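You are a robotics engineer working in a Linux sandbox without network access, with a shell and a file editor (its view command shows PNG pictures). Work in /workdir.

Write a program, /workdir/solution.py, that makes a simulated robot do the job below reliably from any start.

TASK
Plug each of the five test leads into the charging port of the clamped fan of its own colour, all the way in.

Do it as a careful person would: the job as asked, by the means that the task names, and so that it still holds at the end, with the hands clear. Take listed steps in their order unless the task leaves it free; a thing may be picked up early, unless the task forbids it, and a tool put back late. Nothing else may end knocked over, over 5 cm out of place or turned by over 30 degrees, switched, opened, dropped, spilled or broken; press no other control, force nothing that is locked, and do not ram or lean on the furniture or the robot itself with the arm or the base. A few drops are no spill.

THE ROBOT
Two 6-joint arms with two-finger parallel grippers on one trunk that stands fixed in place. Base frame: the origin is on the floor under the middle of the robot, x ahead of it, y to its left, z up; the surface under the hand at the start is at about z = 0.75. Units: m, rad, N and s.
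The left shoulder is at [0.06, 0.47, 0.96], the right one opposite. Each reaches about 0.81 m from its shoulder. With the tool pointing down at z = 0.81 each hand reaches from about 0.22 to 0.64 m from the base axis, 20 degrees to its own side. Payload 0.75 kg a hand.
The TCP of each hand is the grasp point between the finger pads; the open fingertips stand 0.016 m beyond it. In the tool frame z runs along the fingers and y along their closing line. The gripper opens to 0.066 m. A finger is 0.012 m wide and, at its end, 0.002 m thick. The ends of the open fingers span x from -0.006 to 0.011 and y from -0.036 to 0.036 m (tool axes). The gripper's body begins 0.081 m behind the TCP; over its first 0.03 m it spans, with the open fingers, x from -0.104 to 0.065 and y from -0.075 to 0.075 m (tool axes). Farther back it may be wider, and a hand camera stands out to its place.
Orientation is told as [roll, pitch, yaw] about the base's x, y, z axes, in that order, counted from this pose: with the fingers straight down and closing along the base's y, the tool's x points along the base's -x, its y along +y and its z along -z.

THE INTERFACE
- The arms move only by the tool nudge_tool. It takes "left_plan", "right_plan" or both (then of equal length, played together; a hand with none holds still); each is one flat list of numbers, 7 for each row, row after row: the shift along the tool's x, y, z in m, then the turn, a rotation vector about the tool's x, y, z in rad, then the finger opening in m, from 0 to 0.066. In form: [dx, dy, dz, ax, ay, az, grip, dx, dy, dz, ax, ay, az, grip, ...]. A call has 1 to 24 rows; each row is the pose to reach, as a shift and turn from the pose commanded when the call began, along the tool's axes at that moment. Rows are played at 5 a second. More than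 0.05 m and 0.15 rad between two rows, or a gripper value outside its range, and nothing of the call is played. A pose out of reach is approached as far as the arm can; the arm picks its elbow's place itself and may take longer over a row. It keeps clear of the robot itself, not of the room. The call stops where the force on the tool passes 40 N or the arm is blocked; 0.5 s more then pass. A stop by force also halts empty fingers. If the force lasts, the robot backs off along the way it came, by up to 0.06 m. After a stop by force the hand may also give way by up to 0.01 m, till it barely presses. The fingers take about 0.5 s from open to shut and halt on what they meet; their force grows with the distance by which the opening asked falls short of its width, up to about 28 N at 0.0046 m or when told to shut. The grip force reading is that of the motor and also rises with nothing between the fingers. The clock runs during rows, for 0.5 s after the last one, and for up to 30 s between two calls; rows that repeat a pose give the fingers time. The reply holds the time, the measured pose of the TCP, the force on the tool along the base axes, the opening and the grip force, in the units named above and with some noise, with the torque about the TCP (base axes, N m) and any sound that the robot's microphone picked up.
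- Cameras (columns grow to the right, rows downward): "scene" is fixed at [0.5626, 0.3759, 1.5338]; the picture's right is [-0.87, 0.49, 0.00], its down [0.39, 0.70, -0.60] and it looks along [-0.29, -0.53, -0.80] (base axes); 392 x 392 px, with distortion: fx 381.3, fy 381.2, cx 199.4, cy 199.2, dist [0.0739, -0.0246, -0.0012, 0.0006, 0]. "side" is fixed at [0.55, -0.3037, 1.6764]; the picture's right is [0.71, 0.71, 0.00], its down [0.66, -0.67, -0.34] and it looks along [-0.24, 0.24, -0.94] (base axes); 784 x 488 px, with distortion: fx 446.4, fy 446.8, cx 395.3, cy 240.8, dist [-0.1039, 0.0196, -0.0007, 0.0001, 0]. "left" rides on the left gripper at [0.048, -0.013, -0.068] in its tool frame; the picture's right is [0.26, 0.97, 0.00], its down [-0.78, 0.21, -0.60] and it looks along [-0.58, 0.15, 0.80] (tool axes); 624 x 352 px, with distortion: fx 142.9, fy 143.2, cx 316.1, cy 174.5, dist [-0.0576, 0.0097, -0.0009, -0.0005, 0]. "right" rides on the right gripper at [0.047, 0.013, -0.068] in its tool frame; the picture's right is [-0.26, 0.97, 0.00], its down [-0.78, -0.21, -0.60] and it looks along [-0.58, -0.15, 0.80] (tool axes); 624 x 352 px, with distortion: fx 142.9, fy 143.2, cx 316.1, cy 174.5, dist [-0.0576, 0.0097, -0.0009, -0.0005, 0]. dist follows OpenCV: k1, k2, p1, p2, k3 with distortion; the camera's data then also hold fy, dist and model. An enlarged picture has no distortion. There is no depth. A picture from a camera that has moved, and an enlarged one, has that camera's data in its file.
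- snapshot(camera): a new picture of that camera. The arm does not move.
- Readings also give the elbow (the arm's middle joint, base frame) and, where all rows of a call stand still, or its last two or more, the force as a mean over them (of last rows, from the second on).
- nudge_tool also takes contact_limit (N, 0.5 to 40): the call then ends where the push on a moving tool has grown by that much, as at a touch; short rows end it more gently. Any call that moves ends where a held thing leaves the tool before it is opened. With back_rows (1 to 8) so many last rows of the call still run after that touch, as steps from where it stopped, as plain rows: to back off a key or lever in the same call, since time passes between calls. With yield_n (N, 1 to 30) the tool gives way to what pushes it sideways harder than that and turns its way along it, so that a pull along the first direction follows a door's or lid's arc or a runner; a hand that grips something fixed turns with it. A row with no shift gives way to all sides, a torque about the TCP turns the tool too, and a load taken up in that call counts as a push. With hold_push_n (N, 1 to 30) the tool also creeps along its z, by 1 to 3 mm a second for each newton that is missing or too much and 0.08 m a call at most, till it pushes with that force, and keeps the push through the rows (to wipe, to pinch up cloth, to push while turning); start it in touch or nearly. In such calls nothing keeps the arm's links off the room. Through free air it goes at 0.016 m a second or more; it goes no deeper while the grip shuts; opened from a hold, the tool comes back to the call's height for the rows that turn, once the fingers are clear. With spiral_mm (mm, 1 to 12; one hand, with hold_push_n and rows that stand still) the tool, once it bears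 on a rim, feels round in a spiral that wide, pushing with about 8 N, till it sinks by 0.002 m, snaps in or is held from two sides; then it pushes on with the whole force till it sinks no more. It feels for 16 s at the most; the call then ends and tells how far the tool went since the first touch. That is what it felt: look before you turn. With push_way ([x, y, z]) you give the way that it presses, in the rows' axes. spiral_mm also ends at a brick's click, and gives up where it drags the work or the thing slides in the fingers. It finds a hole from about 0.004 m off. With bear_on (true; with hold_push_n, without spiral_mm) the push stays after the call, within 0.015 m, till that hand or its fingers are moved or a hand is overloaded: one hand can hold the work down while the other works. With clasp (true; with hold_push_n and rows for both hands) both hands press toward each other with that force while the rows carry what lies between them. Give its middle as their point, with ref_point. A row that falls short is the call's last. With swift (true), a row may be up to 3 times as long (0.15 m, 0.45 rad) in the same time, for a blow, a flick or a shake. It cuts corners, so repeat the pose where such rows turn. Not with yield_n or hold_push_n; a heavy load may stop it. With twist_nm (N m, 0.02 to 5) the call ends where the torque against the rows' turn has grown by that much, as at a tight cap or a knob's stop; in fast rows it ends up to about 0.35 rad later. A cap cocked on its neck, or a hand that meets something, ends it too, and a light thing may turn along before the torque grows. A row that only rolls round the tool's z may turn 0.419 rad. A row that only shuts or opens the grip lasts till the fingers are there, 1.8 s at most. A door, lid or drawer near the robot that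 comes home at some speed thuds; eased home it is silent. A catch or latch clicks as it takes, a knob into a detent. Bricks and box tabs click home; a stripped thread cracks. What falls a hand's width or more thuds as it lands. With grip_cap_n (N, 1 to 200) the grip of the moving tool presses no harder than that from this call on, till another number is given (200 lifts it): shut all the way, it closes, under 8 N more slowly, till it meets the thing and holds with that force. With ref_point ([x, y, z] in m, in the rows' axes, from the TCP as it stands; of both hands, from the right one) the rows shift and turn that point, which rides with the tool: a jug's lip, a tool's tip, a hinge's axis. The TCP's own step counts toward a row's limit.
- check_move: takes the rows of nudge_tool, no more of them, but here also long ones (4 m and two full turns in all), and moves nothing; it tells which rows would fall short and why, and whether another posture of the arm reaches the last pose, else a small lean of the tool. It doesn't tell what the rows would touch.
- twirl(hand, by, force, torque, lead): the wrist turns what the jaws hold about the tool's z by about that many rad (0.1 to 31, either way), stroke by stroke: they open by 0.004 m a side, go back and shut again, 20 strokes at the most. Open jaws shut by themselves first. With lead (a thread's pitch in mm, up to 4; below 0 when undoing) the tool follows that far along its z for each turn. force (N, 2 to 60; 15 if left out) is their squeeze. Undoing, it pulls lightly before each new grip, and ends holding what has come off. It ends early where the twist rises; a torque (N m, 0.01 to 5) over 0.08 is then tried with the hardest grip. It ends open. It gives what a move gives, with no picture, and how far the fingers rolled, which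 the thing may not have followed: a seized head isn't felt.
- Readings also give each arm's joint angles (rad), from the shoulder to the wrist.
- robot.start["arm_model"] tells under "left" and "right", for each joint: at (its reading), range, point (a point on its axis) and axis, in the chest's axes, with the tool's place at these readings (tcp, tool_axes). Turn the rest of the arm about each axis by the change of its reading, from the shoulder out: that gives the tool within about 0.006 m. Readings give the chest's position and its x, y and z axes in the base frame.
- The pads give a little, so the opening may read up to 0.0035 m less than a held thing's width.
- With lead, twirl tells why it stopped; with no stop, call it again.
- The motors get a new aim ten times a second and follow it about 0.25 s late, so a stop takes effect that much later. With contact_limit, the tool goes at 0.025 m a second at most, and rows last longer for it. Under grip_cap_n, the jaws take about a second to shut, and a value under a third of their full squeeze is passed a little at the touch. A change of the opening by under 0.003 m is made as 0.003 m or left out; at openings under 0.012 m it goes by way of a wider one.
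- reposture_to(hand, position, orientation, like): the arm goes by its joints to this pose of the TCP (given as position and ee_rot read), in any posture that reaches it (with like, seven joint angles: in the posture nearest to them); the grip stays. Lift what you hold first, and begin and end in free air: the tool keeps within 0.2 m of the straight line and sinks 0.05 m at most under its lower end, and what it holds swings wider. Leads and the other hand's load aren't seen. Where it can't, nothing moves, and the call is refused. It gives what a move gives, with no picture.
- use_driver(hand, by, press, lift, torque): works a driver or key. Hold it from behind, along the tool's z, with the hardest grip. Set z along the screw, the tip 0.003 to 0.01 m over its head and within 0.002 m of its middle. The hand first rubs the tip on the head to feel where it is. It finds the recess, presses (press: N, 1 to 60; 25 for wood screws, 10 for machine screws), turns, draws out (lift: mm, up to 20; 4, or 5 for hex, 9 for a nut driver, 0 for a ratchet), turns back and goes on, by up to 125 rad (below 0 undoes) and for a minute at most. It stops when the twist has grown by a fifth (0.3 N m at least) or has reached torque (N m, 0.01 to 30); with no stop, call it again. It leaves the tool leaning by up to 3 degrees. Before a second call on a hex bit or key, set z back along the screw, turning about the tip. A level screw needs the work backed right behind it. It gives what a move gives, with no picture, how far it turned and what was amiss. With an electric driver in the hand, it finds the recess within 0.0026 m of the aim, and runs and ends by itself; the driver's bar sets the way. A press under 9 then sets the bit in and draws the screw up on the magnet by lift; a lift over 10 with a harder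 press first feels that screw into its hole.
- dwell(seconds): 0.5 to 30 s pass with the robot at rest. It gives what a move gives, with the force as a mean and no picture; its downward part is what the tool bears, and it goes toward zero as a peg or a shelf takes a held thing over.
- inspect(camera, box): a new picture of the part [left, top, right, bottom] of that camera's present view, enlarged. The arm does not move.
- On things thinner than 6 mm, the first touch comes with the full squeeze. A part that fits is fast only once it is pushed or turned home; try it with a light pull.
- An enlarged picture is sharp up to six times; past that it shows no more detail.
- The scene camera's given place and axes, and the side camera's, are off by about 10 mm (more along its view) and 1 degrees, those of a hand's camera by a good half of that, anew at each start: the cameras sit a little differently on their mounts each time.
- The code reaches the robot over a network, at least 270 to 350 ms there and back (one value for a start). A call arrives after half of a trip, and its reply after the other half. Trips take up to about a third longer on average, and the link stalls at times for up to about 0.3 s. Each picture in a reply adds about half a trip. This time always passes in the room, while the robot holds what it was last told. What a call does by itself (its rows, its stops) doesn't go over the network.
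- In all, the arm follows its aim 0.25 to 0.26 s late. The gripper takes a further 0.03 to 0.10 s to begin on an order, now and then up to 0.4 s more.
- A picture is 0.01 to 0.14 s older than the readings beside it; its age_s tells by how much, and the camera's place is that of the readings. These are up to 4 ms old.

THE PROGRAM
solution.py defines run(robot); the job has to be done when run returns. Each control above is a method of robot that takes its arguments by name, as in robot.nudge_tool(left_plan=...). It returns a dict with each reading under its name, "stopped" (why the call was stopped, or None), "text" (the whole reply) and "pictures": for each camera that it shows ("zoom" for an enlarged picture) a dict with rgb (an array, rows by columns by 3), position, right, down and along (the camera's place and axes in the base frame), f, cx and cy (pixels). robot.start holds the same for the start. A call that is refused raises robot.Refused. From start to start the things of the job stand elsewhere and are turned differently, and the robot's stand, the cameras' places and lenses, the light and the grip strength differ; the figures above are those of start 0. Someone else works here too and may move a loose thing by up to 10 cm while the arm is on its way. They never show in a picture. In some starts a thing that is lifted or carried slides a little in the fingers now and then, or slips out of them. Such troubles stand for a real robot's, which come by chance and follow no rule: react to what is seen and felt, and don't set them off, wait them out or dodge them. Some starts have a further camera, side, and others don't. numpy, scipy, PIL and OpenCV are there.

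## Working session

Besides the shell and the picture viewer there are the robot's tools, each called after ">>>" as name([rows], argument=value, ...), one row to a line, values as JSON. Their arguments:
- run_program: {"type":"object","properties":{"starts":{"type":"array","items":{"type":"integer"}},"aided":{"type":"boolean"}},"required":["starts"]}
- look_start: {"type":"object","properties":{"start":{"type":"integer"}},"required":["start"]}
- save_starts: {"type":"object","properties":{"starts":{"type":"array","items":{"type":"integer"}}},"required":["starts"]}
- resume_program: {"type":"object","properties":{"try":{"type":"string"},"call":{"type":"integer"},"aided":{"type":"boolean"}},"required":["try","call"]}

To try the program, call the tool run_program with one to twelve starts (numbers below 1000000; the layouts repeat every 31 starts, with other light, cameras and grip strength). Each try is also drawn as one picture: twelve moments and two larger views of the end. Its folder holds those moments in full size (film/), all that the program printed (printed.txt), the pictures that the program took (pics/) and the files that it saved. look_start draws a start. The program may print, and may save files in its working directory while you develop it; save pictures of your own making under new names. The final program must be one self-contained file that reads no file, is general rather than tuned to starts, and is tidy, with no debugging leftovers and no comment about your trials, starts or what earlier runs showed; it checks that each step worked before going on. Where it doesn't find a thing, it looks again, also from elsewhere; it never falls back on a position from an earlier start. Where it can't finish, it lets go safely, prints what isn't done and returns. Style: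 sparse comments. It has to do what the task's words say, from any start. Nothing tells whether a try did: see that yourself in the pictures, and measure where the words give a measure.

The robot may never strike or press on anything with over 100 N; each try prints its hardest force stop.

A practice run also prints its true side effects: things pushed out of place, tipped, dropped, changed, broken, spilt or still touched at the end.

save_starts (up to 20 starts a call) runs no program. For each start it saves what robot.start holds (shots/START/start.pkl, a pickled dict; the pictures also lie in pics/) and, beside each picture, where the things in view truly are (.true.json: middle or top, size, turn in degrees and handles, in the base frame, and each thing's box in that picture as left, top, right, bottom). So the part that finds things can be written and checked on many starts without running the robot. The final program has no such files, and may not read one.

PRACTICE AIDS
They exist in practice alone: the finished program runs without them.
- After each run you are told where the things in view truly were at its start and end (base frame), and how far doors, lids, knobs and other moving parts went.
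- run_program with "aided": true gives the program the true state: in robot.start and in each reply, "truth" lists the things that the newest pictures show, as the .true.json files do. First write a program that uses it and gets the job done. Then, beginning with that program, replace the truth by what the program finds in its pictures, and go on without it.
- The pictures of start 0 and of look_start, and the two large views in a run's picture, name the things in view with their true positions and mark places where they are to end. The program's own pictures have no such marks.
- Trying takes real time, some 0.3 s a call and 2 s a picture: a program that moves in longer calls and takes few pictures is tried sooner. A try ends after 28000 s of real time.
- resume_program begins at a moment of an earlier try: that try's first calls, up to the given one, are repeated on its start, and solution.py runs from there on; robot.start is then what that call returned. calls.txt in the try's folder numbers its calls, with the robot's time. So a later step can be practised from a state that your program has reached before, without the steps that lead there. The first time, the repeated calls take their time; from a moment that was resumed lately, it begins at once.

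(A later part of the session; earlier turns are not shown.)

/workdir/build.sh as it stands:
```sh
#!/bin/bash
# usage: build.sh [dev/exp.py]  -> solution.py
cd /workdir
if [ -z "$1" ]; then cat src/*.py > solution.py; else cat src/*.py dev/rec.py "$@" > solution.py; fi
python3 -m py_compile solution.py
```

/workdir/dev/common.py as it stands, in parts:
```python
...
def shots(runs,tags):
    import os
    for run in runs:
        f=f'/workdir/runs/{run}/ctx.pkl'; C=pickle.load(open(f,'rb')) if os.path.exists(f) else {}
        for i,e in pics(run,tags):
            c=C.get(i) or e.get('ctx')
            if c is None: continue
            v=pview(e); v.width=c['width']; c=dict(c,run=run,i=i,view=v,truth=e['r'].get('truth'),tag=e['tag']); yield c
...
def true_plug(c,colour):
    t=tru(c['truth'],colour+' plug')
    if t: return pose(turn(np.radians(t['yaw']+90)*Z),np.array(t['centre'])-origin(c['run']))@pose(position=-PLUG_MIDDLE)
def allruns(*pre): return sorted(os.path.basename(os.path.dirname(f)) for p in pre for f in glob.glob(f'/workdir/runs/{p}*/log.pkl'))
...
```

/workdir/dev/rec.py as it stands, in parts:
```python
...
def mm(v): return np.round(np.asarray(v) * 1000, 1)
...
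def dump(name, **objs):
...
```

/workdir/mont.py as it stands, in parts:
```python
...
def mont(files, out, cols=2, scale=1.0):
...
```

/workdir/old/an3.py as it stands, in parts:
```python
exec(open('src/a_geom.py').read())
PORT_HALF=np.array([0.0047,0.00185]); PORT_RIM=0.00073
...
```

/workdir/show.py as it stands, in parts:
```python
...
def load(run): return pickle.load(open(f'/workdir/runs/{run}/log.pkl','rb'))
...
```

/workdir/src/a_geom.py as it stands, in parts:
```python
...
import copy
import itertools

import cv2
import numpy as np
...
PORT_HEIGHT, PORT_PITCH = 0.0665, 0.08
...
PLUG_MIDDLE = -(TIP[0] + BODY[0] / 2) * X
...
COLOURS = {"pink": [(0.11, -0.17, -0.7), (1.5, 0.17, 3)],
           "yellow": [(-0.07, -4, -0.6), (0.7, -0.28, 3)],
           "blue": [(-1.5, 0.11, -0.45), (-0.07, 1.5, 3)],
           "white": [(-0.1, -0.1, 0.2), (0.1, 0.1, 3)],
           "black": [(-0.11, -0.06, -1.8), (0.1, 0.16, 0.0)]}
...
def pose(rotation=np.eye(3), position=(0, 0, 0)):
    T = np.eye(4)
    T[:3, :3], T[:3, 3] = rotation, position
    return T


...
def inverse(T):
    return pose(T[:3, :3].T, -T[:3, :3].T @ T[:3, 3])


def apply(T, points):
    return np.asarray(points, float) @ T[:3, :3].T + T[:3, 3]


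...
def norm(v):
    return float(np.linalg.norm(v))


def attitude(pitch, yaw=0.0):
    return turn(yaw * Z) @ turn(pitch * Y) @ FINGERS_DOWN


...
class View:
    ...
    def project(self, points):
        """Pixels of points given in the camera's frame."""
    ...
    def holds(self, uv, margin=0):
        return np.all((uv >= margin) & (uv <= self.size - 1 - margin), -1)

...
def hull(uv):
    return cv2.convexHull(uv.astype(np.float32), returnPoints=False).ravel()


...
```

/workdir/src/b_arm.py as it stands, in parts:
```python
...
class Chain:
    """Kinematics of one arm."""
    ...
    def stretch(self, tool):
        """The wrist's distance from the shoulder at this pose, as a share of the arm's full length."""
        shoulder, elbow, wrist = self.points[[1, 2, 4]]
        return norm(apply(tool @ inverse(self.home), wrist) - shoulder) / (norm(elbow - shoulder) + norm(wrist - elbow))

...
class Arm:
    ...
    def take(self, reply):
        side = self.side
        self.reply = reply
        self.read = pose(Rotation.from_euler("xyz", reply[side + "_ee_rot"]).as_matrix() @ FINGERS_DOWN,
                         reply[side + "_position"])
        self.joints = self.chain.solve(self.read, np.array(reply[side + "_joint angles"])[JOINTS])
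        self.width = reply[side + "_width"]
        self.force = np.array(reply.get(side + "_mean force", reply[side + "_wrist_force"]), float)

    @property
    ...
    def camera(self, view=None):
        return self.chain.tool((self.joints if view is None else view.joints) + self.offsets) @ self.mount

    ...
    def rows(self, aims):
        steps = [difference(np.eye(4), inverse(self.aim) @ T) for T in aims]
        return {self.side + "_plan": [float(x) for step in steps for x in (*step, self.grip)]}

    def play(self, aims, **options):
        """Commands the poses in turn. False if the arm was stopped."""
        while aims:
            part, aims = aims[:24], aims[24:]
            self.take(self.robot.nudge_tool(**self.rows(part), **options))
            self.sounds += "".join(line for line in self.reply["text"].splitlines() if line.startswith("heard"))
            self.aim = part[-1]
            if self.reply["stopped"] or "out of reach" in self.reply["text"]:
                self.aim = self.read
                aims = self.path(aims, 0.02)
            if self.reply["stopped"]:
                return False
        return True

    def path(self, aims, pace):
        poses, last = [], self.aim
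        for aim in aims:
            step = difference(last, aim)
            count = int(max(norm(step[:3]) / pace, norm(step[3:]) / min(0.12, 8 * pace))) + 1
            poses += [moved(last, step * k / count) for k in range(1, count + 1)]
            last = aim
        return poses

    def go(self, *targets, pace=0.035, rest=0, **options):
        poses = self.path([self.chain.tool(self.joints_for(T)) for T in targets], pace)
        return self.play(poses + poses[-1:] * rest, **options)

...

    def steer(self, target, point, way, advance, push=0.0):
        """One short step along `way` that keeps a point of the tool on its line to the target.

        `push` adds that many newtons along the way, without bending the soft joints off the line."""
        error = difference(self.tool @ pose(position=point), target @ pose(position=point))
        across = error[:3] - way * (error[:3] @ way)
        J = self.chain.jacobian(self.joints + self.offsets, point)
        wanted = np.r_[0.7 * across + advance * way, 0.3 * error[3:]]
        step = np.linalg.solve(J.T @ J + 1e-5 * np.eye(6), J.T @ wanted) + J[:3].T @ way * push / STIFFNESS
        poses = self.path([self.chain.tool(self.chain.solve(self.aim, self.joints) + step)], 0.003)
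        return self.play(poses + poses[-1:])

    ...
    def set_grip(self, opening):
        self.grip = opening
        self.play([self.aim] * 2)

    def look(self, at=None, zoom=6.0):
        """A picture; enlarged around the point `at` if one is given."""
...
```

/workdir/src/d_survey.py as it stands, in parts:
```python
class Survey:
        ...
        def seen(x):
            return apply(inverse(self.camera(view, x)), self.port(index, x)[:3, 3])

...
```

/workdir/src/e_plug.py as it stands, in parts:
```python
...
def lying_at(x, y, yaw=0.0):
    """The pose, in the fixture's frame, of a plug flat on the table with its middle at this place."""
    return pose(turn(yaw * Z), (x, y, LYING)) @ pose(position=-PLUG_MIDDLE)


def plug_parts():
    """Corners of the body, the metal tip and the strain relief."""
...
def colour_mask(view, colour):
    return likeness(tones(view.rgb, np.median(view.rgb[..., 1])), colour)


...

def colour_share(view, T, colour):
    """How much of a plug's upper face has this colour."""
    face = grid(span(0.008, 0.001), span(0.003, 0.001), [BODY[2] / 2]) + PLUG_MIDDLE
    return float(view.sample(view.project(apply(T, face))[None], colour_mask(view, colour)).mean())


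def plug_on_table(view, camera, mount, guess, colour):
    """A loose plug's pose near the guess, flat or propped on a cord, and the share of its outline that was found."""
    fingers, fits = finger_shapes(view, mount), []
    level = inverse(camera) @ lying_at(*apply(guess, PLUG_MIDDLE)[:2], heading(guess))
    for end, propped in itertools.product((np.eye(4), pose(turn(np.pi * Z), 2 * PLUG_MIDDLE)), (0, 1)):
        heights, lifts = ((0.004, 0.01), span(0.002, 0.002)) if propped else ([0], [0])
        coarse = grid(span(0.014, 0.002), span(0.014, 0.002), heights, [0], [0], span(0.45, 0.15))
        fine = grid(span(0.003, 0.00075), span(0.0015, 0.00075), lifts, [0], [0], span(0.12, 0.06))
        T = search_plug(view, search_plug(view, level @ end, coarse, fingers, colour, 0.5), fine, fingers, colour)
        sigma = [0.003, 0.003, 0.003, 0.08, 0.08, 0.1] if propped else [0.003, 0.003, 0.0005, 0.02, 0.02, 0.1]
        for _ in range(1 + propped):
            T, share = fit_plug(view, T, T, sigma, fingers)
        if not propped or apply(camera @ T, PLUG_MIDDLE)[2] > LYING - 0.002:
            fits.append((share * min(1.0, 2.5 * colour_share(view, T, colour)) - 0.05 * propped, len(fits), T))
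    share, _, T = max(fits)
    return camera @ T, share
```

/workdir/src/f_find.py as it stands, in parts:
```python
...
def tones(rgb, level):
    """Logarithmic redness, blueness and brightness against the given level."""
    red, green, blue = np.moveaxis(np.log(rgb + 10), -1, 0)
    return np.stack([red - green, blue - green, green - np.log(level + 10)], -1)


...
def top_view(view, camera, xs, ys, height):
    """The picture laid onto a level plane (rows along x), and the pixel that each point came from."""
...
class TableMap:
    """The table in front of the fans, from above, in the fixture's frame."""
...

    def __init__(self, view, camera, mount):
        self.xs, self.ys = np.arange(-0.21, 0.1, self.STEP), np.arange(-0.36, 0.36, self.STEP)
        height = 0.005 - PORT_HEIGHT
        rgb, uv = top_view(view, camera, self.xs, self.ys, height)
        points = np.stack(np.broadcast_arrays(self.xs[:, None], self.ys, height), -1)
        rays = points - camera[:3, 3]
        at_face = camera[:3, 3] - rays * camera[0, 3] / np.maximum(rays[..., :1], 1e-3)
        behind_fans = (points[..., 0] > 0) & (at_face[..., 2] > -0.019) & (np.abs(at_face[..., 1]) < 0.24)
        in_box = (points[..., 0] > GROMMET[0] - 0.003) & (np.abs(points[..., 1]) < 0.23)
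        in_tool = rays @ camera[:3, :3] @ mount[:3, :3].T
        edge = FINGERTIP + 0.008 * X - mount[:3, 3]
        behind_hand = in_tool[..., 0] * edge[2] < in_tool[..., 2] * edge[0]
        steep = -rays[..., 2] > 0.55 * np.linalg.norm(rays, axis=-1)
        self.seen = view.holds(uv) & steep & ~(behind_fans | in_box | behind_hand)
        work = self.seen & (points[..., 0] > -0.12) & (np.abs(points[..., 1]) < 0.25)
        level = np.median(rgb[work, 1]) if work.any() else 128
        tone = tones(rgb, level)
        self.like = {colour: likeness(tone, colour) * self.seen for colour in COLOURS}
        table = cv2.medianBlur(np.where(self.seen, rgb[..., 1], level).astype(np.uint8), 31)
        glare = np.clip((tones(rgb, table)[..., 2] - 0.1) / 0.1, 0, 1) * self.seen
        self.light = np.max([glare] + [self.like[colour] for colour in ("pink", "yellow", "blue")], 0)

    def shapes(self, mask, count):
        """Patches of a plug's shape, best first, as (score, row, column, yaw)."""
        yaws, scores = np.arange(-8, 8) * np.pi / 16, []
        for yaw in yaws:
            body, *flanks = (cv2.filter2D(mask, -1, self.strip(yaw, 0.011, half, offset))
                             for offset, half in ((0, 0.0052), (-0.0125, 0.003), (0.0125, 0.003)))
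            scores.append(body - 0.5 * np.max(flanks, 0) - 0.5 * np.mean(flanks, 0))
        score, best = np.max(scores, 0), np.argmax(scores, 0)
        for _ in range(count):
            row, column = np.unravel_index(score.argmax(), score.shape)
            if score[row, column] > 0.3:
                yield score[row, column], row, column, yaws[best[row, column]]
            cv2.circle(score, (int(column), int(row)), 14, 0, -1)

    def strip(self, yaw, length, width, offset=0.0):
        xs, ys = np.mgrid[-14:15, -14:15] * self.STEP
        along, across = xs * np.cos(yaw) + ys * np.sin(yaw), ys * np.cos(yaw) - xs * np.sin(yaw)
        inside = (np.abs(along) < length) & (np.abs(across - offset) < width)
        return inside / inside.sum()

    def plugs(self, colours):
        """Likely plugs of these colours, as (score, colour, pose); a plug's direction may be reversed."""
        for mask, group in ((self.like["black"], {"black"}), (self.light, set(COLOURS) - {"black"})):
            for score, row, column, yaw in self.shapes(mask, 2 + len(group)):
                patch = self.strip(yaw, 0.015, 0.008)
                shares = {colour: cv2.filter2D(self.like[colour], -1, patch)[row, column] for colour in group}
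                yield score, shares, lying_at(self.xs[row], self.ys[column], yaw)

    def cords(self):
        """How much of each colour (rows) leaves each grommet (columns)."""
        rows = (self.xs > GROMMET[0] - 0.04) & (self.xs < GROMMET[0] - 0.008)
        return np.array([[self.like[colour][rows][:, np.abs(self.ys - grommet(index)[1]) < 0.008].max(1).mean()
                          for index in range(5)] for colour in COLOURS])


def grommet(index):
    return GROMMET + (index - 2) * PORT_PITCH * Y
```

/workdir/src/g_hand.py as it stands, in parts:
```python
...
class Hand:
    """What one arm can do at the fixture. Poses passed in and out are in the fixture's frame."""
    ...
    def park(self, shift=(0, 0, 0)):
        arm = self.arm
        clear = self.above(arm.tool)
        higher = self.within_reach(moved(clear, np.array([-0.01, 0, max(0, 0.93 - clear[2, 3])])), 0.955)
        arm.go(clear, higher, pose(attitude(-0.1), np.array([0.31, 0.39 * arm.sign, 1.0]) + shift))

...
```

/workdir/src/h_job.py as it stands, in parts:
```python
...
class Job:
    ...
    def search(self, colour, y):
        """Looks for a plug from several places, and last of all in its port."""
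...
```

View /workdir/v/a.png

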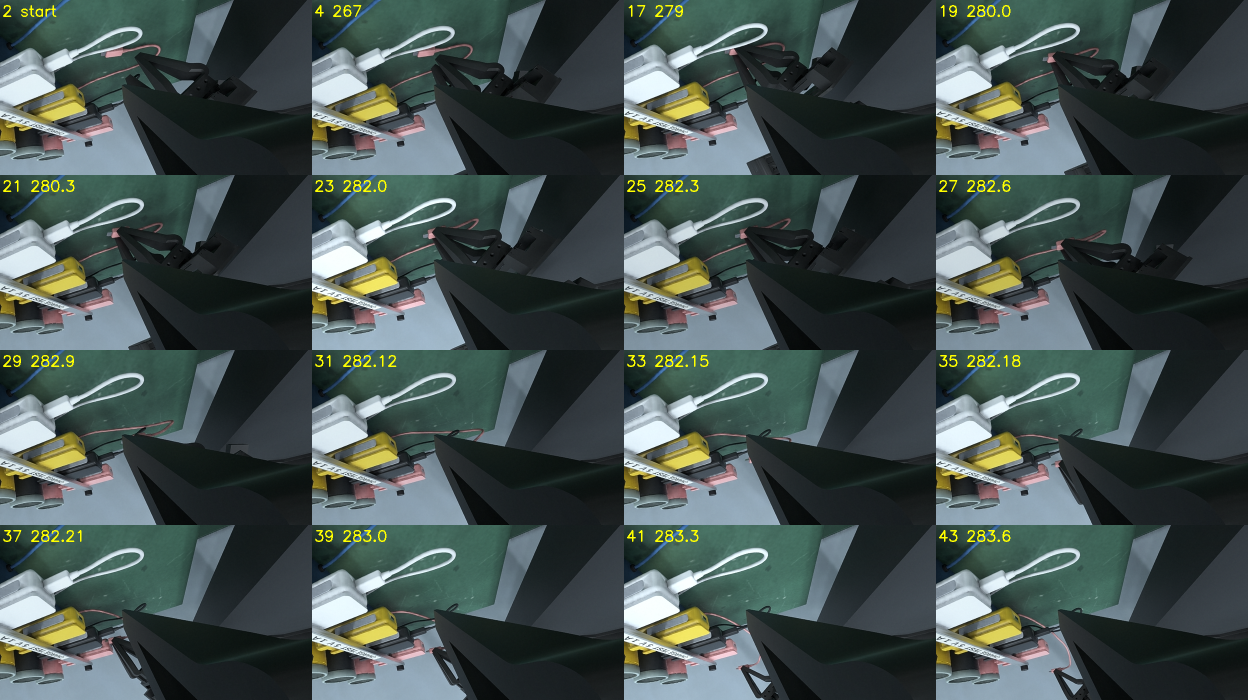

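```bash
cd /workdir && cat > dev/e6.py <<'P'
import re
def main(R):
    H=[Hand(R,s) for s in ('left','right')]
    for h in H: h.park()
    out=[]
    for h in H:
        A=h.arm
        A.go(pose(attitude(-0.3),(0.36,0.1*A.sign,0.95)))
        for y in (0.2,0.1,0.0,-0.1):
            for z in (0.77,0.88):
                for pitch,yaw in ((-0.15,0),(-0.35,0),(-0.55,0),(-0.75,0),(-0.35,0.6),(-0.35,-0.6)):
                    if h.arm.sign<0 and (yaw or z>.8): continue
                    xs=np.arange(0.39,0.16,-0.01)
                    T=[pose(attitude(pitch,yaw*A.sign),(x,y*A.sign,z)) for x in xs]
                    t=R.check_move(**A.rows(T))['text']
                    m=re.search(r'row (\d+)',t)
                    out.append((A.side,y,z,pitch,yaw,xs[int(m[1])-1] if m else None,t))
        h.park()
    pickle.dump(out,open('out.pkl','wb'))
P
./build.sh dev/e6.py
```

```text
(no output)
```

>>> run_program(starts=[1], aided=true)

```text
start 1: the program ran to its end; ended at 43 s after 70 calls; force stops 0; side effects: none; picture: runs/022_start1/film.png
truly, at the start (base frame, m): black test lead middle [0.306, 0.114, 0.753]; black plug middle [0.315, 0.078, 0.754], turned -89.0 degrees; pink test lead middle [0.314, 0.054, 0.753]; pink plug middle [0.34, 0.047, 0.754], turned -84.0 degrees; white test lead middle [0.305, -0.041, 0.753]; white plug middle [0.313, -0.068, 0.754], turned -84.0 degrees; blue test lead middle [0.297, -0.122, 0.753]; blue plug middle [0.279, -0.158, 0.754], turned -89.0 degrees; yellow test lead middle [0.313, -0.184, 0.753]; yellow plug middle [0.336, -0.195, 0.754], turned -90.0 degrees
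truly, at the end (base frame, m): black test lead middle [0.306, 0.114, 0.753]; black plug middle [0.315, 0.078, 0.754], turned -89.0 degrees; pink test lead middle [0.314, 0.054, 0.753]; pink plug middle [0.34, 0.047, 0.754], turned -84.0 degrees; white test lead middle [0.305, -0.041, 0.753]; white plug middle [0.313, -0.068, 0.754], turned -84.0 degrees; blue test lead middle [0.297, -0.122, 0.753]; blue plug middle [0.279, -0.158, 0.754], turned -89.0 degrees; yellow test lead middle [0.313, -0.184, 0.753]; yellow plug middle [0.336, -0.195, 0.754], turned -90.0 degrees
```

```bash
cd /workdir && python3 - <<'P'
from dev.common import *
O=pickle.load(open('runs/022_start1/out.pkl','rb')); L=load('022_start1')
print(O[3][-1][:600])
C={s:Chain(L[0]['r'],s) for s in ('left','right')}
print(C['left'].points, C['left'].home)
for side,y,z,p,yaw,x,t in O:
    if x is None: print(side[0],y,z,p,yaw,'ok'); continue
    c=C[side]; sg=1 if side=='left' else -1; T=pose(attitude(p,yaw*sg),(x,y*sg,z)); w=apply(T@inverse(c.home),c.points[4])
    print(side[0],y,z,p,yaw,round(x,2),mm(w),'body' if 'body' in t[:200] else t[:80], round(c.stretch(T),2))
P
```

```text
left hand would fall short: row 13, 14, 15, 16, 17, 18, 19, 20, 21, 22, 23 (row 13: the arm would meet the robot's body; short by 0.007 m and 0.0 rad; no clear posture reaches the last pose from here)
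[[0.06   0.47   0.9118]
 [0.06   0.47   0.9599]
 [0.147  0.3598 1.2316]
 [0.2704 0.2033 1.2145]
 [0.3321 0.1251 1.206 ]
 [0.3307 0.1268 1.1013]] [[-0.9999  0.0026 -0.0125  0.3295]
 [ 0.0024  0.9999  0.0166  0.1284]
 [ 0.0125  0.0166 -0.9998  1.0063]
 [ 0.      0.      0.      1.    ]]
l 0.2 0.77 -0.15 0 0.2 [170.3 200.  967.5] body 0.48
l 0.2 0.77 -0.35 0 0.26 [191.6 200.  957.7] body 0.5
l 0.2 0.77 -0.55 0 0.26 [155.7 200.  940.3] body 0.47
l 0.2 0.77 -0.75 0 0.27 [133.9 200.  916.2] body 0.47
l 0.2 0.77 -0.35 0.6 0.24 [183.5 161.4 957.7] body 0.55
l 0.2 0.77 -0.35 -0.6 0.25 [193.6 238.6 957.7] body 0.44
l 0.2 0.88 -0.15 0 ok
l 0.2 0.88 -0.35 0 ok
l 0.2 0.88 -0.55 0 ok
l 0.2 0.88 -0.75 0 ok
l 0.2 0.88 -0.35 0.6 ok
l 0.2 0.88 -0.35 -0.6 ok
l 0.1 0.77 -0.15 0 0.2 [170.3 100.  967.5] body 0.64
l 0.1 0.77 -0.35 0 0.26 [191.6 100.  957.7] body 0.65
l 0.1 0.77 -0.55 0 0.26 [155.7 100.  940.3] body 0.63
l 0.1 0.77 -0.75 0 0.27 [133.9 100.  916.2] body 0.63
l 0.1 0.77 -0.35 0.6 0.24 [183.5  61.4 957.7] body 0.7
l 0.1 0.77 -0.35 -0.6 0.25 [193.6 138.6 957.7] body 0.59
l 0.1 0.88 -0.15 0 ok
l 0.1 0.88 -0.35 0 ok
l 0.1 0.88 -0.55 0 ok
l 0.1 0.88 -0.75 0 ok
l 0.1 0.88 -0.35 0.6 ok
l 0.1 0.88 -0.35 -0.6 ok
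l 0.0 0.77 -0.15 0 0.2 [170.3   0.  967.5] body 0.8
l 0.0 0.77 -0.35 0 0.25 [181.6   0.  957.7] body 0.8
l 0.0 0.77 -0.55 0 0.26 [155.7   0.  940.3] body 0.79
l 0.0 0.77 -0.75 0 0.27 [133.9   0.  916.2] body 0.79
l 0.0 0.77 -0.35 0.6 0.24 [183.5 -38.6 957.7] body 0.86
l 0.0 0.77 -0.35 -0.6 0.25 [193.6  38.6 957.7] body 0.75
l 0.0 0.88 -0.15 0 ok
l 0.0 0.88 -0.35 0 ok
l 0.0 0.88 -0.55 0 ok
l 0.0 0.88 -0.75 0 ok
l 0.0 0.88 -0.35 0.6 ok
l 0.0 0.88 -0.35 -0.6 ok
l -0.1 0.77 -0.15 0 0.39 [ 360.3 -100.   967.5] left hand would fall short: row 1, 2, 3, 4, 5, 6, 7, 8, 9, 10, 11, 12, 20, 21, 2 1.06
l -0.1 0.77 -0.35 0 0.39 [ 321.6 -100.   957.7] left hand would fall short: row 1, 2, 3, 4, 5, 6, 7, 15, 16, 17, 18, 19, 20, 21, 1.04
l -0.1 0.77 -0.55 0 0.39 [ 285.7 -100.   940.3] left hand would fall short: row 1, 2, 3, 4, 5, 14, 15, 16, 17, 18, 19, 20, 21, 2 1.01
l -0.1 0.77 -0.75 0 0.39 [ 253.9 -100.   916.2] left hand would fall short: row 1, 2, 3, 4, 13, 14, 15, 16, 17, 18, 19, 20, 21,  1.0
l -0.1 0.77 -0.35 0.6 0.39 [ 333.5 -138.6  957.7] left hand would fall short: row 1, 2, 3, 4, 5, 6, 7, 8, 9, 10, 11, 12, 13, 14, 1 1.1
l -0.1 0.77 -0.35 -0.6 0.25 [193.6 -61.4 957.7] body 0.9
l -0.1 0.88 -0.15 0 0.39 [ 360.3 -100.  1077.5] left hand would fall short: row 1, 2, 3, 4, 5, 6, 7, 8, 9, 10, 11, 12, 13, 14 (r 1.08
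l -0.1 0.88 -0.35 0 0.39 [ 321.6 -100.  1067.7] left hand would fall short: row 1, 2, 3, 4, 5, 6, 7, 8, 9 (row 1: the arm is str 1.05
l -0.1 0.88 -0.55 0 0.39 [ 285.7 -100.  1050.3] left hand would fall short: row 1, 2, 3, 4, 5 (row 1: joint 2 at its end (1 is a 1.02
l -0.1 0.88 -0.75 0 ok
l -0.1 0.88 -0.35 0.6 0.39 [ 333.5 -138.6 1067.7] left hand would fall short: row 1, 2, 3, 4, 5, 6, 7, 8, 9, 10, 11, 12, 13, 14, 1 1.12
l -0.1 0.88 -0.35 -0.6 ok
r 0.2 0.77 -0.15 0 0.2 [ 170.2 -200.   967.5] body 0.48
r 0.2 0.77 -0.35 0 0.26 [ 191.6 -200.   957.7] body 0.5
r 0.2 0.77 -0.55 0 0.26 [ 155.7 -200.   940.3] body 0.47
r 0.2 0.77 -0.75 0 0.27 [ 133.9 -200.   916.2] body 0.47
r 0.1 0.77 -0.15 0 0.2 [ 170.2 -100.   967.5] body 0.64
r 0.1 0.77 -0.35 0 0.26 [ 191.6 -100.   957.7] body 0.65
r 0.1 0.77 -0.55 0 0.26 [ 155.7 -100.   940.3] body 0.63
r 0.1 0.77 -0.75 0 0.27 [ 133.9 -100.   916.2] body 0.63
r 0.0 0.77 -0.15 0 0.2 [170.2  -0.  967.5] body 0.8
r 0.0 0.77 -0.35 0 0.26 [191.6  -0.  957.7] body 0.81
r 0.0 0.77 -0.55 0 0.26 [155.7  -0.  940.3] body 0.79
r 0.0 0.77 -0.75 0 0.27 [133.9  -0.  916.2] body 0.79
r -0.1 0.77 -0.15 0 0.39 [360.2 100.  967.5] right hand would fall short: row 1, 2, 3, 4, 5, 6, 7, 8, 9, 10, 11, 20, 21, 22,  1.06
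r -0.1 0.77 -0.35 0 0.39 [321.6 100.  957.7] right hand would fall short: row 1, 2, 3, 4, 5, 6, 7, 8, 15, 16, 17, 18, 19, 20, 1.04
r -0.1 0.77 -0.55 0 0.39 [285.7 100.  940.3] right hand would fall short: row 1, 2, 3, 4, 5, 14, 15, 16, 17, 18, 19, 20, 21,  1.01
r -0.1 0.77 -0.75 0 0.39 [253.9 100.  916.2] right hand would fall short: row 1, 2, 3, 4, 13, 14, 15, 16, 17, 18, 19, 20, 21, 1.0
```

```bash
cd /workdir && for r in 020_start1 020_start7 020_start5; do awk '/lying 0.[5-9]/{buf=""} /  0.0 \[/{sub(/^\[[0-9]*\] +0.0 /,""); gsub(/ +/," "); gsub(/\[ /,"["); gsub(/\. /," "); gsub(/\.\]/,"]"); a[n%5]=$0; n++} /pick/{s=""; for(i=n-5;i<n;i++) s=s" | "a[i%5]; print s}' runs/$r/full.txt; done | cut -c1-200
```

```text
 | [-5 -3.2 5.9] [-1 -3 3] | [-2.1 -1.2 2.5] [-2 -5 4] | [-1.4 -0.6 1.1] [-6 -5 7] | [-1 -0.4 1 ] [-9 -8 14] | [-0.9 -0.1 0.8] [-14 -12 23]
 | [0.3 2.1 5.3] [-0 -1 2] | [0 1.6 3.2] [-1 -0 2] | [0.3 1.7 0.6] [-0 3 6] | [0.4 1.7 0.6] [-2 -0 12] | [0.4 1.7 0.5] [-6 -2 16]
 | [-2.4 0.3 7.2] [-3 -6 4] | [-2.1 0.7 3.8] [-3 -5 3] | [-0.2 -0.4 1.3] [-4 -5 3] | [0.4 0.3 0.8] [-4 -6 6] | [0.6 0.6 0.7] [-7 -8 11]
 | [-2.4 0.1 7.6] [0 1 2] | [-2.9 0.2 4.8] [1 1 2] | [-3.6 -2.1 1 ] [-3 -8 2] | [-3.3 0.4 0.7] [-6 -10 4] | [-2.5 1.7 0.8] [-6 -11 7]
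 | [-0.4 -1.4 6.2] [-2 4 2] | [0.5 -2.5 3.4] [-1 -0 3] | [1.7 -0.9 1 ] [-1 0 2] | [1.7 -1.1 0.9] [-1 -1 7] | [1.8 -1.3 0.8] [-2 2 13]
 | [-0 -1.2 0.8] [-3 8 5] | [0.2 -1.7 0.8] [-4 7 7] | [1.3 -3.4 0.6] [-7 11 12] | [1.6 -4.1 0.7] [-4 4 9] | [1.6 -4.5 0.6] [-6 2 14]
 | [-1.8 0.1 6.9] [1 2 4] | [-2.2 -1.1 1.8] [-1 -2 3] | [-2.8 -1.6 0.6] [-5 -4 7] | [-2.4 -1.5 0.4] [-12 -6 22] | [-2.2 -1.4 0.3] [-19 -11 32]
 | [0.7 0.4 5.9] [0 2 -0] | [0.7 1 5.8] [0 0 2] | [0.9 1.1 3.1] [-0 0 3] | [1.5 1.7 1.6] [1 2 3] | [0.4 0.6 -0.1] [0 1 3]
 | [-0.9 -0.2 3.8] [-3 -5 3] | [0.1 -0.2 2.4] [-2 -4 4] | [0.3 0.3 1.4] [-5 -6 8] | [0.5 0.6 1.3] [-7 -6 17] | [0.6 0.7 1.3] [-9 -10 24]
 | [-1.3 0.4 3.9] [-4 -6 3] | [-0.9 0.8 2.3] [-4 -7 3] | [0.3 0.1 0.7] [-1 -6 2] | [0.5 0.4 0.5] [-6 -8 7] | [1 0.9 0.6] [-5 -7 10]
 | [-1.2 -0.1 5.8] [-3 -6 3] | [-0.6 0.2 3.1] [-3 -5 2] | [-0.8 -0.3 0.2] [-5 -11 4] | [-0.7 -0.2 0.2] [-6 -10 8] | [-0.3 1 0.3] [-8 -12 9]
 | [-0.8 -1.7 4.3] [-3 4 2] | [0.7 -2.9 3.6] [0 -0 3] | [0.2 -0.8 1 ] [0 -2 1] | [0.3 -0.7 0.8] [-3 2 6] | [0.5 -0.9 0.7] [-4 1 11]
 | [-3.9 2.1 6.3] [-3 5 2] | [-1.4 0.4 4.1] [-3 6 3] | [-1.2 0.2 0.8] [-2 5 2] | [-0.6 -1.1 1 ] [-2 5 5] | [0.1 -2.1 0.7] [-4 9 8]
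 | [-3.1 0.3 8.8] [-3 -2 4] | [-2.8 0.7 4.3] [-3 -2 4] | [-2.4 -0.5 2.5] [-3 -2 4] | [-2 -0.5 1.9] [-10 -6 12] | [-1.7 -0.3 1.7] [-19 -11 26]
 | [-2.9 0.3 4.1] [-4 -4 3] | [-1.6 -0 1.9] [-5 -5 3] | [-1.1 0.3 -0 ] [-7 -5 4] | [-0.6 1 -0 ] [-9 -8 8] | [-0.4 1.4 -0.1] [-14 -10 13]
 | [-3.3 0.4 7 ] [-5 -7 3] | [0.3 -0.5 2.8] [-4 -7 2] | [0.7 0.1 1 ] [-4 -6 3] | [0.7 0.2 0.9] [-6 -8 5] | [0.8 0.5 0.9] [-6 -9 6]
 | [-3.4 -0 6.3] [-6 -12 2] | [-2 -0.5 1.3] [-6 -12 2] | [-0.5 0.5 0.3] [-6 -12 3] | [-0.3 1.3 0.3] [-7 -9 5] | [-0 2.8 0.5] [0 6 8]
 | [-1.3 0 3.4] [-5 3 3] | [0.2 0.4 1.5] [-3 3 2] | [0.4 0.1 0.3] [-4 4 7] | [0.5 -0.2 0.2] [-10 7 12] | [0.5 -0.4 0.1] [-13 10 20]
 | [-0.8 -2 4.3] [-2 2 2] | [1.6 -1.5 2.7] [-2 2 3] | [1.6 -1.2 0.9] [-3 2 6] | [1.7 -1.3 0.9] [-5 4 10] | [1.8 -1.6 0.8] [-6 3 16]
 | [-1 -0.8 5.8] [-0 1 2] | [-1.6 0.8 1.3] [-3 4 2] | [-2.2 1.3 0.1] [-6 7 6] | [-2.1 0.8 0.2] [-12 12 12] | [-1.7 -0.1 -0.1] [-12 11 18]
 | [-5.7 1.2 6.1] [-5 -5 2] | [-2.2 1 2.4] [-3 -5 3] | [-0.4 0.1 0.6] [-4 -5 4] | [-0.2 0.4 0.6] [-5 -5 6] | [0.1 0.6 0.6] [-8 -6 10]
```

```bash
cd /workdir && python3 - <<'P'
def sub(f,a,b):
    s=open(f).read(); assert s.count(a)==1,(f,a,s.count(a)); open(f,'w').write(s.replace(a,b))
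def between(f,a,b,new):
    s=open(f).read(); i=s.index(a); j=s.index(b,i); open(f,'w').write(s[:i]+new+s[j:])
sub('src/a_geom.py','import itertools\n','import itertools\nimport re\n')
between('src/b_arm.py','    def play(self','    def path(self','''    def play(self, aims, **options):
        """Commands the poses in turn, passing over any that are out of reach. False if the arm was stopped."""
        while aims:
            lead = self.path(aims[:1], 0.04)[:-1]
            part = (lead + aims)[:24]
            reply = self.robot.nudge_tool(**self.rows(part), **options)
            self.take(reply)
            self.sounds += "".join(line for line in reply["text"].splitlines() if line.startswith("heard"))
            short = re.search(r"out of reach.*?row (\\d+)", reply["text"])
            self.aim = self.read if short or reply["stopped"] else part[-1]
            if reply["stopped"]:
                return False
            aims = aims[max(1, (int(short[1]) if short else 24) - len(lead)):]
        return True

''')
sub('src/b_arm.py',"        self.reply = reply\n","")
sub('src/b_arm.py','''        self.grip = opening
        self.play([self.aim] * 2)
''','''        self.grip = opening
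        if not self.play([self.aim] * 2):
            self.play([self.aim] * 2)
''')
sub('src/b_arm.py',"def play(self, aims, **options):","def play(self, aims):")
sub('src/b_arm.py',"nudge_tool(**self.rows(part), **options)","nudge_tool(**self.rows(part))")
sub('src/b_arm.py',"pace=0.035, rest=0, **options):","pace=0.035, rest=0):")
between('src/b_arm.py',"        return self.play(poses + poses[-1:] * rest, **options)","    def steer(","        return self.play(poses + poses[-1:] * rest)\n\n")
sub('src/b_arm.py',"        self.force = np.array(reply.get(side + \"_mean force\", reply[side + \"_wrist_force\"]), float)\n","        self.force = np.array(reply[side + \"_wrist_force\"], float)\n")

# scan
sub('src/f_find.py',"def __init__(self, view, camera, mount):","def __init__(self, view, camera, mount, filled):")
sub('src/f_find.py',"""        self.seen = view.holds(uv) & steep & ~(behind_fans | in_box | behind_hand)
""","""        self.seen = view.holds(uv) & steep & ~(behind_fans | in_box | behind_hand)
        at_ports = camera[:3, 3] - rays * camera[2, 3] / rays[..., 2:]
        for index in filled:
            self.seen &= (at_ports[..., 0] < -0.027) | (np.abs(at_ports[..., 1] - (index - 2) * PORT_PITCH) > 0.01)
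""")
between('src/f_find.py',"    def plugs(self, colours):","    def cords(self)",'''    def plugs(self, colours):
        """Likely plugs of these colours, as (score, colour, pose); a plug's direction may be reversed.

        Glare can turn a coloured plug white, so white counts a little for the other light colours too."""
        for mask, group in ((self.like["black"], ["black"]), (self.light, ["pink", "yellow", "blue", "white"])):
            for score, row, column, yaw in self.shapes(mask, 3 + len(group)):
                patch = self.strip(yaw, 0.015, 0.008)
                signs = {colour: cv2.filter2D(self.like[colour], -1, patch)[row, column] for colour in group}
                white = signs.get("white", 0.0)
                signs = {colour: 0.06 * white * ("white" in colours) if colour == "white" else sign + 0.015 * white
                         for colour, sign in signs.items()}
                for colour in set(group) & set(colours):
                    belief = min(1.0, 2.5 * signs[colour] / (sum(signs.values()) + 0.005))
                    yield score * belief, colour, lying_at(self.xs[row], self.ys[column], yaw)

''')
between('src/e_plug.py',"def colour_share(","def plug_on_table(",'''def colour_share(view, T, colour):
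    """How much of a plug's body has this colour."""
    uv = view.project(apply(T, plug_parts()[0]))
    inside = cv2.fillConvexPoly(np.zeros(view.rgb.shape[:2], np.uint8), np.round(uv[hull(uv)]).astype(np.int32), 1)
    return float((colour_mask(view, colour) * inside).sum() / (inside.sum() + 1))


''')
sub('src/e_plug.py',"min(1.0, 2.5 * colour_share(view, T, colour))","min(1.0, 3 * colour_share(view, T, colour) ** 2)")
P
cat > dev/t_scan.py <<'P'
from dev.common import *
import collections
res=collections.defaultdict(list)
for c in shots(allruns(*sys.argv[1:]),['scan']):
    if not c['truth']: continue
    P={col:true_plug(c,col) for col in COLOURS}
    seated=[col for col,p in P.items() if p is not None and p[2,3]>-.03]
    if None in [None if p is None else 1 for p in P.values()]: continue
    filled=[round(P[col][1,3]/.08)+2 for col in seated]
    t=TableMap(c['view'],c['camera'],c['mount'],filled); wait=[k for k in COLOURS if k not in seated]
    F=list(t.plugs(wait))
    for col in wait:
        m=apply(P[col],PLUG_MIDDLE); ij=(np.searchsorted(t.xs,m[0]),np.searchsorted(t.ys,m[1])); vis=t.seen[ij[0]-7:ij[0]+8,ij[1]-4:ij[1]+5].mean()
        good=max([f[0] for f in F if f[1]==col and norm((apply(f[2],PLUG_MIDDLE)-m)[:2])<.014],default=0)
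        bad=max([(f[0],tuple(mm(apply(f[2],PLUG_MIDDLE)[:2]))) for f in F if f[1]==col and norm((apply(f[2],PLUG_MIDDLE)-m)[:2])>=.014],default=(0,0))
        res[col].append((good,bad[0],vis,c['run'],c['i'],bad[1],[k for k in COLOURS if bad[1] and norm(mm(apply(P[k],PLUG_MIDDLE)[:2])-bad[1])<15]))
for col,R in res.items():
    g=np.array([r[0] for r in R if r[2]>.8]); b=np.array([r[1] for r in R])
    print(col,len(g),'good',np.percentile(g,[0,5,25,50]).round(2),'bad',np.percentile(b,[50,75,95,100]).round(2))
    for r in sorted(R,key=lambda r:-r[1])[:4]: print('    bad',np.round(r[:3],2),r[3:5],np.array(r[5]),r[6])
    for r in sorted([r for r in R if r[2]>.8],key=lambda r:r[0])[:2]: print('    low',np.round(r[:3],2),r[3:5])
P
python3 -m dev.t_scan 016 017 018 019 020
```

```text
pink 65 good [0.37 0.74 0.99 1.  ] bad [0.44 0.57 0.78 0.89]
    bad [1.   0.89 1.  ] ('020_start3', 228) [-178.5 -147. ] []
    bad [1.   0.83 1.  ] ('020_start3', 334) [-168.   -97.5] []
    bad [1.   0.82 1.  ] ('020_start3', 359) [-168.  -93.] []
    bad [0.   0.81 0.13] ('020_start3', 330) [-195.   -43.5] []
    low [0.37 0.43 1.  ] ('020_start3', 220)
    low [0.62 0.72 1.  ] ('019_start2', 48)
yellow 34 good [0.56 0.84 0.88 1.  ] bad [0.63 0.72 0.83 0.99]
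    bad [0.   0.99 0.  ] ('018_start0', 25) [   7.5 -141. ] []
    bad [0.85 0.94 1.  ] ('019_start3', 142) [-45.  -79.5] ['white']
    bad [0.   0.87 0.  ] ('019_start2', 25) [  -4.5 -136.5] []
    bad [0.   0.83 0.  ] ('020_start3', 238) [   3.  -139.5] []
    low [0.56 0.5  1.  ] ('020_start3', 220)
    low [0.82 0.62 1.  ] ('019_start1', 74)
blue 29 good [0.61 0.69 0.87 0.99] bad [0.43 0.57 0.73 0.79]
    bad [0.79 0.79 1.  ] ('019_start3', 142) [ -60.  -148.5] []
    bad [0.   0.77 0.09] ('019_start1', 108) [-16.5 -75. ] []
    bad [0.82 0.72 1.  ] ('018_start0', 49) [ -70.5 -118.5] []
    bad [0.66 0.66 1.  ] ('019_start1', 74) [ -67.5 -160.5] []
    low [0.61 0.43 1.  ] ('019_start3', 75)
    low [0.66 0.66 1.  ] ('019_start1', 74)
white 32 good [0.62 0.83 1.   1.  ] bad [0.12 0.48 0.82 0.88]
    bad [1.   0.88 1.  ] ('020_start1', 32) [  16.5 -157.5] []
    bad [1.   0.86 1.  ] ('019_start1', 25) [  16.5 -156. ] []
    bad [0.84 0.8  1.  ] ('019_start1', 108) [  27.  -187.5] []
    bad [1.   0.79 1.  ] ('018_start0', 25) [ 40.5 331.5] []
    low [0.62 0.09 1.  ] ('019_start2', 94)
    low [0.81 0.12 1.  ] ('019_start2', 140)
black 49 good [0.8  0.81 0.93 0.97] bad [0.41 0.56 0.83 0.88]
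    bad [0.83 0.88 0.67] ('020_start5', 294) [-195.   18.] []
    bad [0.94 0.86 0.87] ('020_start5', 251) [-196.5   16.5] []
    bad [1.   0.85 1.  ] ('020_start5', 254) [-169.5  -28.5] []
    bad [1.   0.84 1.  ] ('020_start5', 265) [-169.5  -28.5] []
    low [0.8  0.35 1.  ] ('019_start1', 87)
    low [0.8 0.  0.9] ('019_start1', 50)
```

```bash
cd /workdir && cat > dev/t_map.py <<'P'
from dev.common import *
ims=[]
for a in sys.argv[1:]:
    run,i=a.split(':')
    for c in shots([run],['scan']):
        if c['i']!=int(i): continue
        t=TableMap(c['view'],c['camera'],c['mount'],[]); rgb,_=top_view(c['view'],c['camera'],t.xs,t.ys,0.005-PORT_HEIGHT)
        im=bgr(rgb*(0.4+0.6*t.seen[...,None])); m=np.dstack([t.light,t.light,np.maximum(t.light,t.like['black'])])*255
        for s,col,T in t.plugs(list(COLOURS)):
            if s>.55: p=apply(T,PLUG_MIDDLE); cv2.putText(im,f'{col[:3]}{s*100:.0f}',(int(np.searchsorted(t.ys,p[1]))+5,int(np.searchsorted(t.xs,p[0]))),0,.35,(0,0,255),1)
        ims+=[im,m.astype(np.uint8)]
mont(ims,'v/a.png',2,1.25)
P
python3 -m dev.t_map 020_start3:228 020_start3:220 019_start3:142 020_start1:32 020_start5:254
```

```text
(no output)
```

View /workdir/v/a.png

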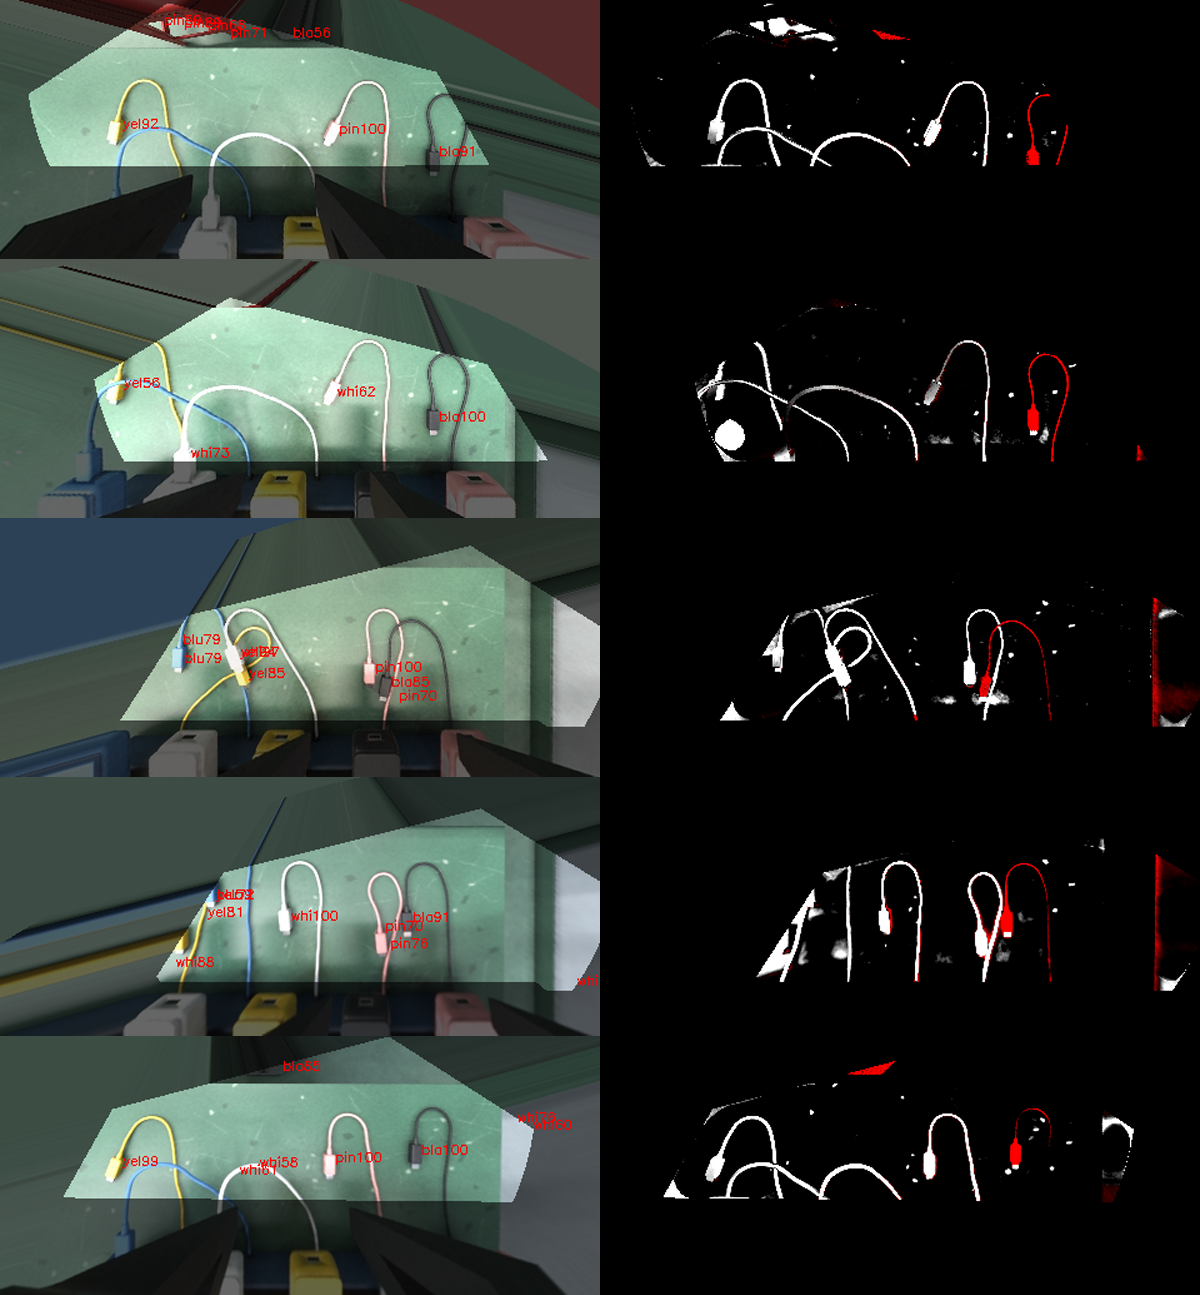

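```bash
cd /workdir && cat > dev/ed.py <<'P'
def sub(f,a,b):
    f='/workdir/src/'+f; s=open(f).read(); assert s.count(a)==1,(f,a,s.count(a)); open(f,'w').write(s.replace(a,b))
def between(f,a,b,new):
    f='/workdir/src/'+f; s=open(f).read(); i=s.index(a); j=s.index(b,i) if b else len(s); open(f,'w').write(s[:i]+new+s[j:])
P
python3 - <<'P'
from dev.ed import *
between('f_find.py',"        table = cv2.medianBlur(","        self.light =",'''        table = cv2.medianBlur(rgb[..., 1].astype(np.uint8), 31)
        glare = np.clip(np.minimum(tones(rgb, table)[..., 2] - 0.06, tone[..., 0] + 0.17) / 0.08, 0, 1) * self.seen
''')
sub('f_find.py',"        score, best = np.max(scores, 0), np.argmax(scores, 0)\n","        score, best = np.max(scores, 0) - 0.25 * (self.xs[:, None] < -0.14), np.argmax(scores, 0)\n")
sub('f_find.py',"2.5 * signs[colour] /","2 * signs[colour] /")
P
python3 -m dev.t_scan 016 017 018 019 020
```

```text
pink 65 good [0.62 0.76 1.   1.  ] bad [0.45 0.58 0.68 0.75]
    bad [1.   0.75 1.  ] ('019_start3', 142) [  7.5 111. ] []
    bad [0.62 0.75 0.27] ('020_start3', 381) [-190.5  -61.5] []
    bad [0.   0.74 0.2 ] ('020_start3', 224) [-190.5  -58.5] []
    bad [0.62 0.73 1.  ] ('019_start2', 48) [ 3. 96.] []
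    low [0.62 0.73 1.  ] ('019_start2', 48)
    low [0.73 0.59 1.  ] ('019_start2', 51)
yellow 34 good [0.58 0.82 0.89 1.  ] bad [0.56 0.67 0.82 0.88]
    bad [0.84 0.88 1.  ] ('020_start7', 213) [ -25.5 -220.5] []
    bad [0.   0.84 0.  ] ('020_start3', 238) [   3. -138.] []
    bad [0.   0.82 0.  ] ('018_start0', 25) [  18. -141.] []
    bad [0.57 0.82 0.39] ('019_start1', 25) [  18.  -139.5] []
    low [0.58 0.51 1.  ] ('020_start3', 220)
    low [0.82 0.72 1.  ] ('019_start3', 142)
blue 29 good [0.   0.   0.62 0.92] bad [0.27 0.48 0.67 0.72]
    bad [0.   0.72 0.09] ('019_start1', 108) [-16.5 -73.5] []
    bad [0.83 0.68 1.  ] ('018_start0', 49) [ -75.  -118.5] []
    bad [0.66 0.66 1.  ] ('019_start1', 74) [ -67.5 -160.5] []
    bad [0.88 0.62 1.  ] ('019_start2', 72) [ -66. -135.] []
    low [0.   0.27 1.  ] ('019_start3', 25)
    low [0.   0.27 1.  ] ('019_start3', 121)
white 32 good [0.65 0.74 1.   1.  ] bad [0.09 0.16 0.49 0.51]
    bad [1.   0.51 1.  ] ('020_start1', 94) [-61.5 -21. ] []
    bad [1.   0.49 1.  ] ('019_start1', 82) [-7.5 19.5] []
    bad [0.8  0.48 1.  ] ('019_start3', 142) [-103.5  309. ] []
    bad [1.   0.46 1.  ] ('020_start5', 32) [-100.5  321. ] []
    low [0.65 0.09 1.  ] ('019_start2', 140)
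    low [0.69 0.1  1.  ] ('019_start2', 94)
black 49 good [0.8  0.81 0.93 0.97] bad [0.35 0.49 0.59 0.63]
    bad [0.83 0.63 0.67] ('020_start5', 294) [-195.   18.] []
    bad [0.92 0.63 1.  ] ('019_start1', 82) [-57. 126.] []
    bad [0.94 0.61 0.87] ('020_start5', 251) [-196.5   16.5] []
    bad [1.  0.6 1. ] ('020_start5', 254) [-169.5  -28.5] []
    low [0.8  0.35 1.  ] ('019_start1', 87)
    low [0.8 0.  0.9] ('019_start1', 50)
```

```bash
cd /workdir && python3 - <<'P'
from dev.ed import *
between('f_find.py',"        glare = np.clip(","        self.light =",'''        bright, not_green = tones(rgb, table)[..., 2] - 0.06, tone[..., :2].max(-1) + 0.13
        glare = np.clip(np.minimum(bright, not_green) / 0.08, 0, 1) * self.seen
''')
P
python3 -m dev.t_scan 016 017 018 019 020 | grep -v "  bad"
```

```text
pink 65 good [0.62 0.74 1.   1.  ] bad [0.42 0.55 0.66 0.73]
    low [0.62 0.73 1.  ] ('019_start2', 48)
    low [0.73 0.59 1.  ] ('019_start2', 51)
yellow 34 good [0.61 0.83 0.89 1.  ] bad [0.56 0.68 0.79 0.87]
    low [0.61 0.51 1.  ] ('020_start3', 220)
    low [0.82 0.65 1.  ] ('019_start1', 74)
blue 29 good [0.61 0.7  0.98 1.  ] bad [0.46 0.56 0.69 0.81]
    low [0.61 0.2  1.  ] ('019_start3', 75)
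    low [0.66 0.66 1.  ] ('019_start1', 74)
white 32 good [0.44 0.67 1.   1.  ] bad [0.07 0.16 0.49 0.55]
    low [0.44 0.02 1.  ] ('019_start1', 108)
    low [0.65 0.09 1.  ] ('019_start2', 140)
black 49 good [0.8  0.81 0.93 0.97] bad [0.35 0.49 0.59 0.63]
    low [0.8  0.35 1.  ] ('019_start1', 87)
    low [0.8 0.  0.9] ('019_start1', 50)
```

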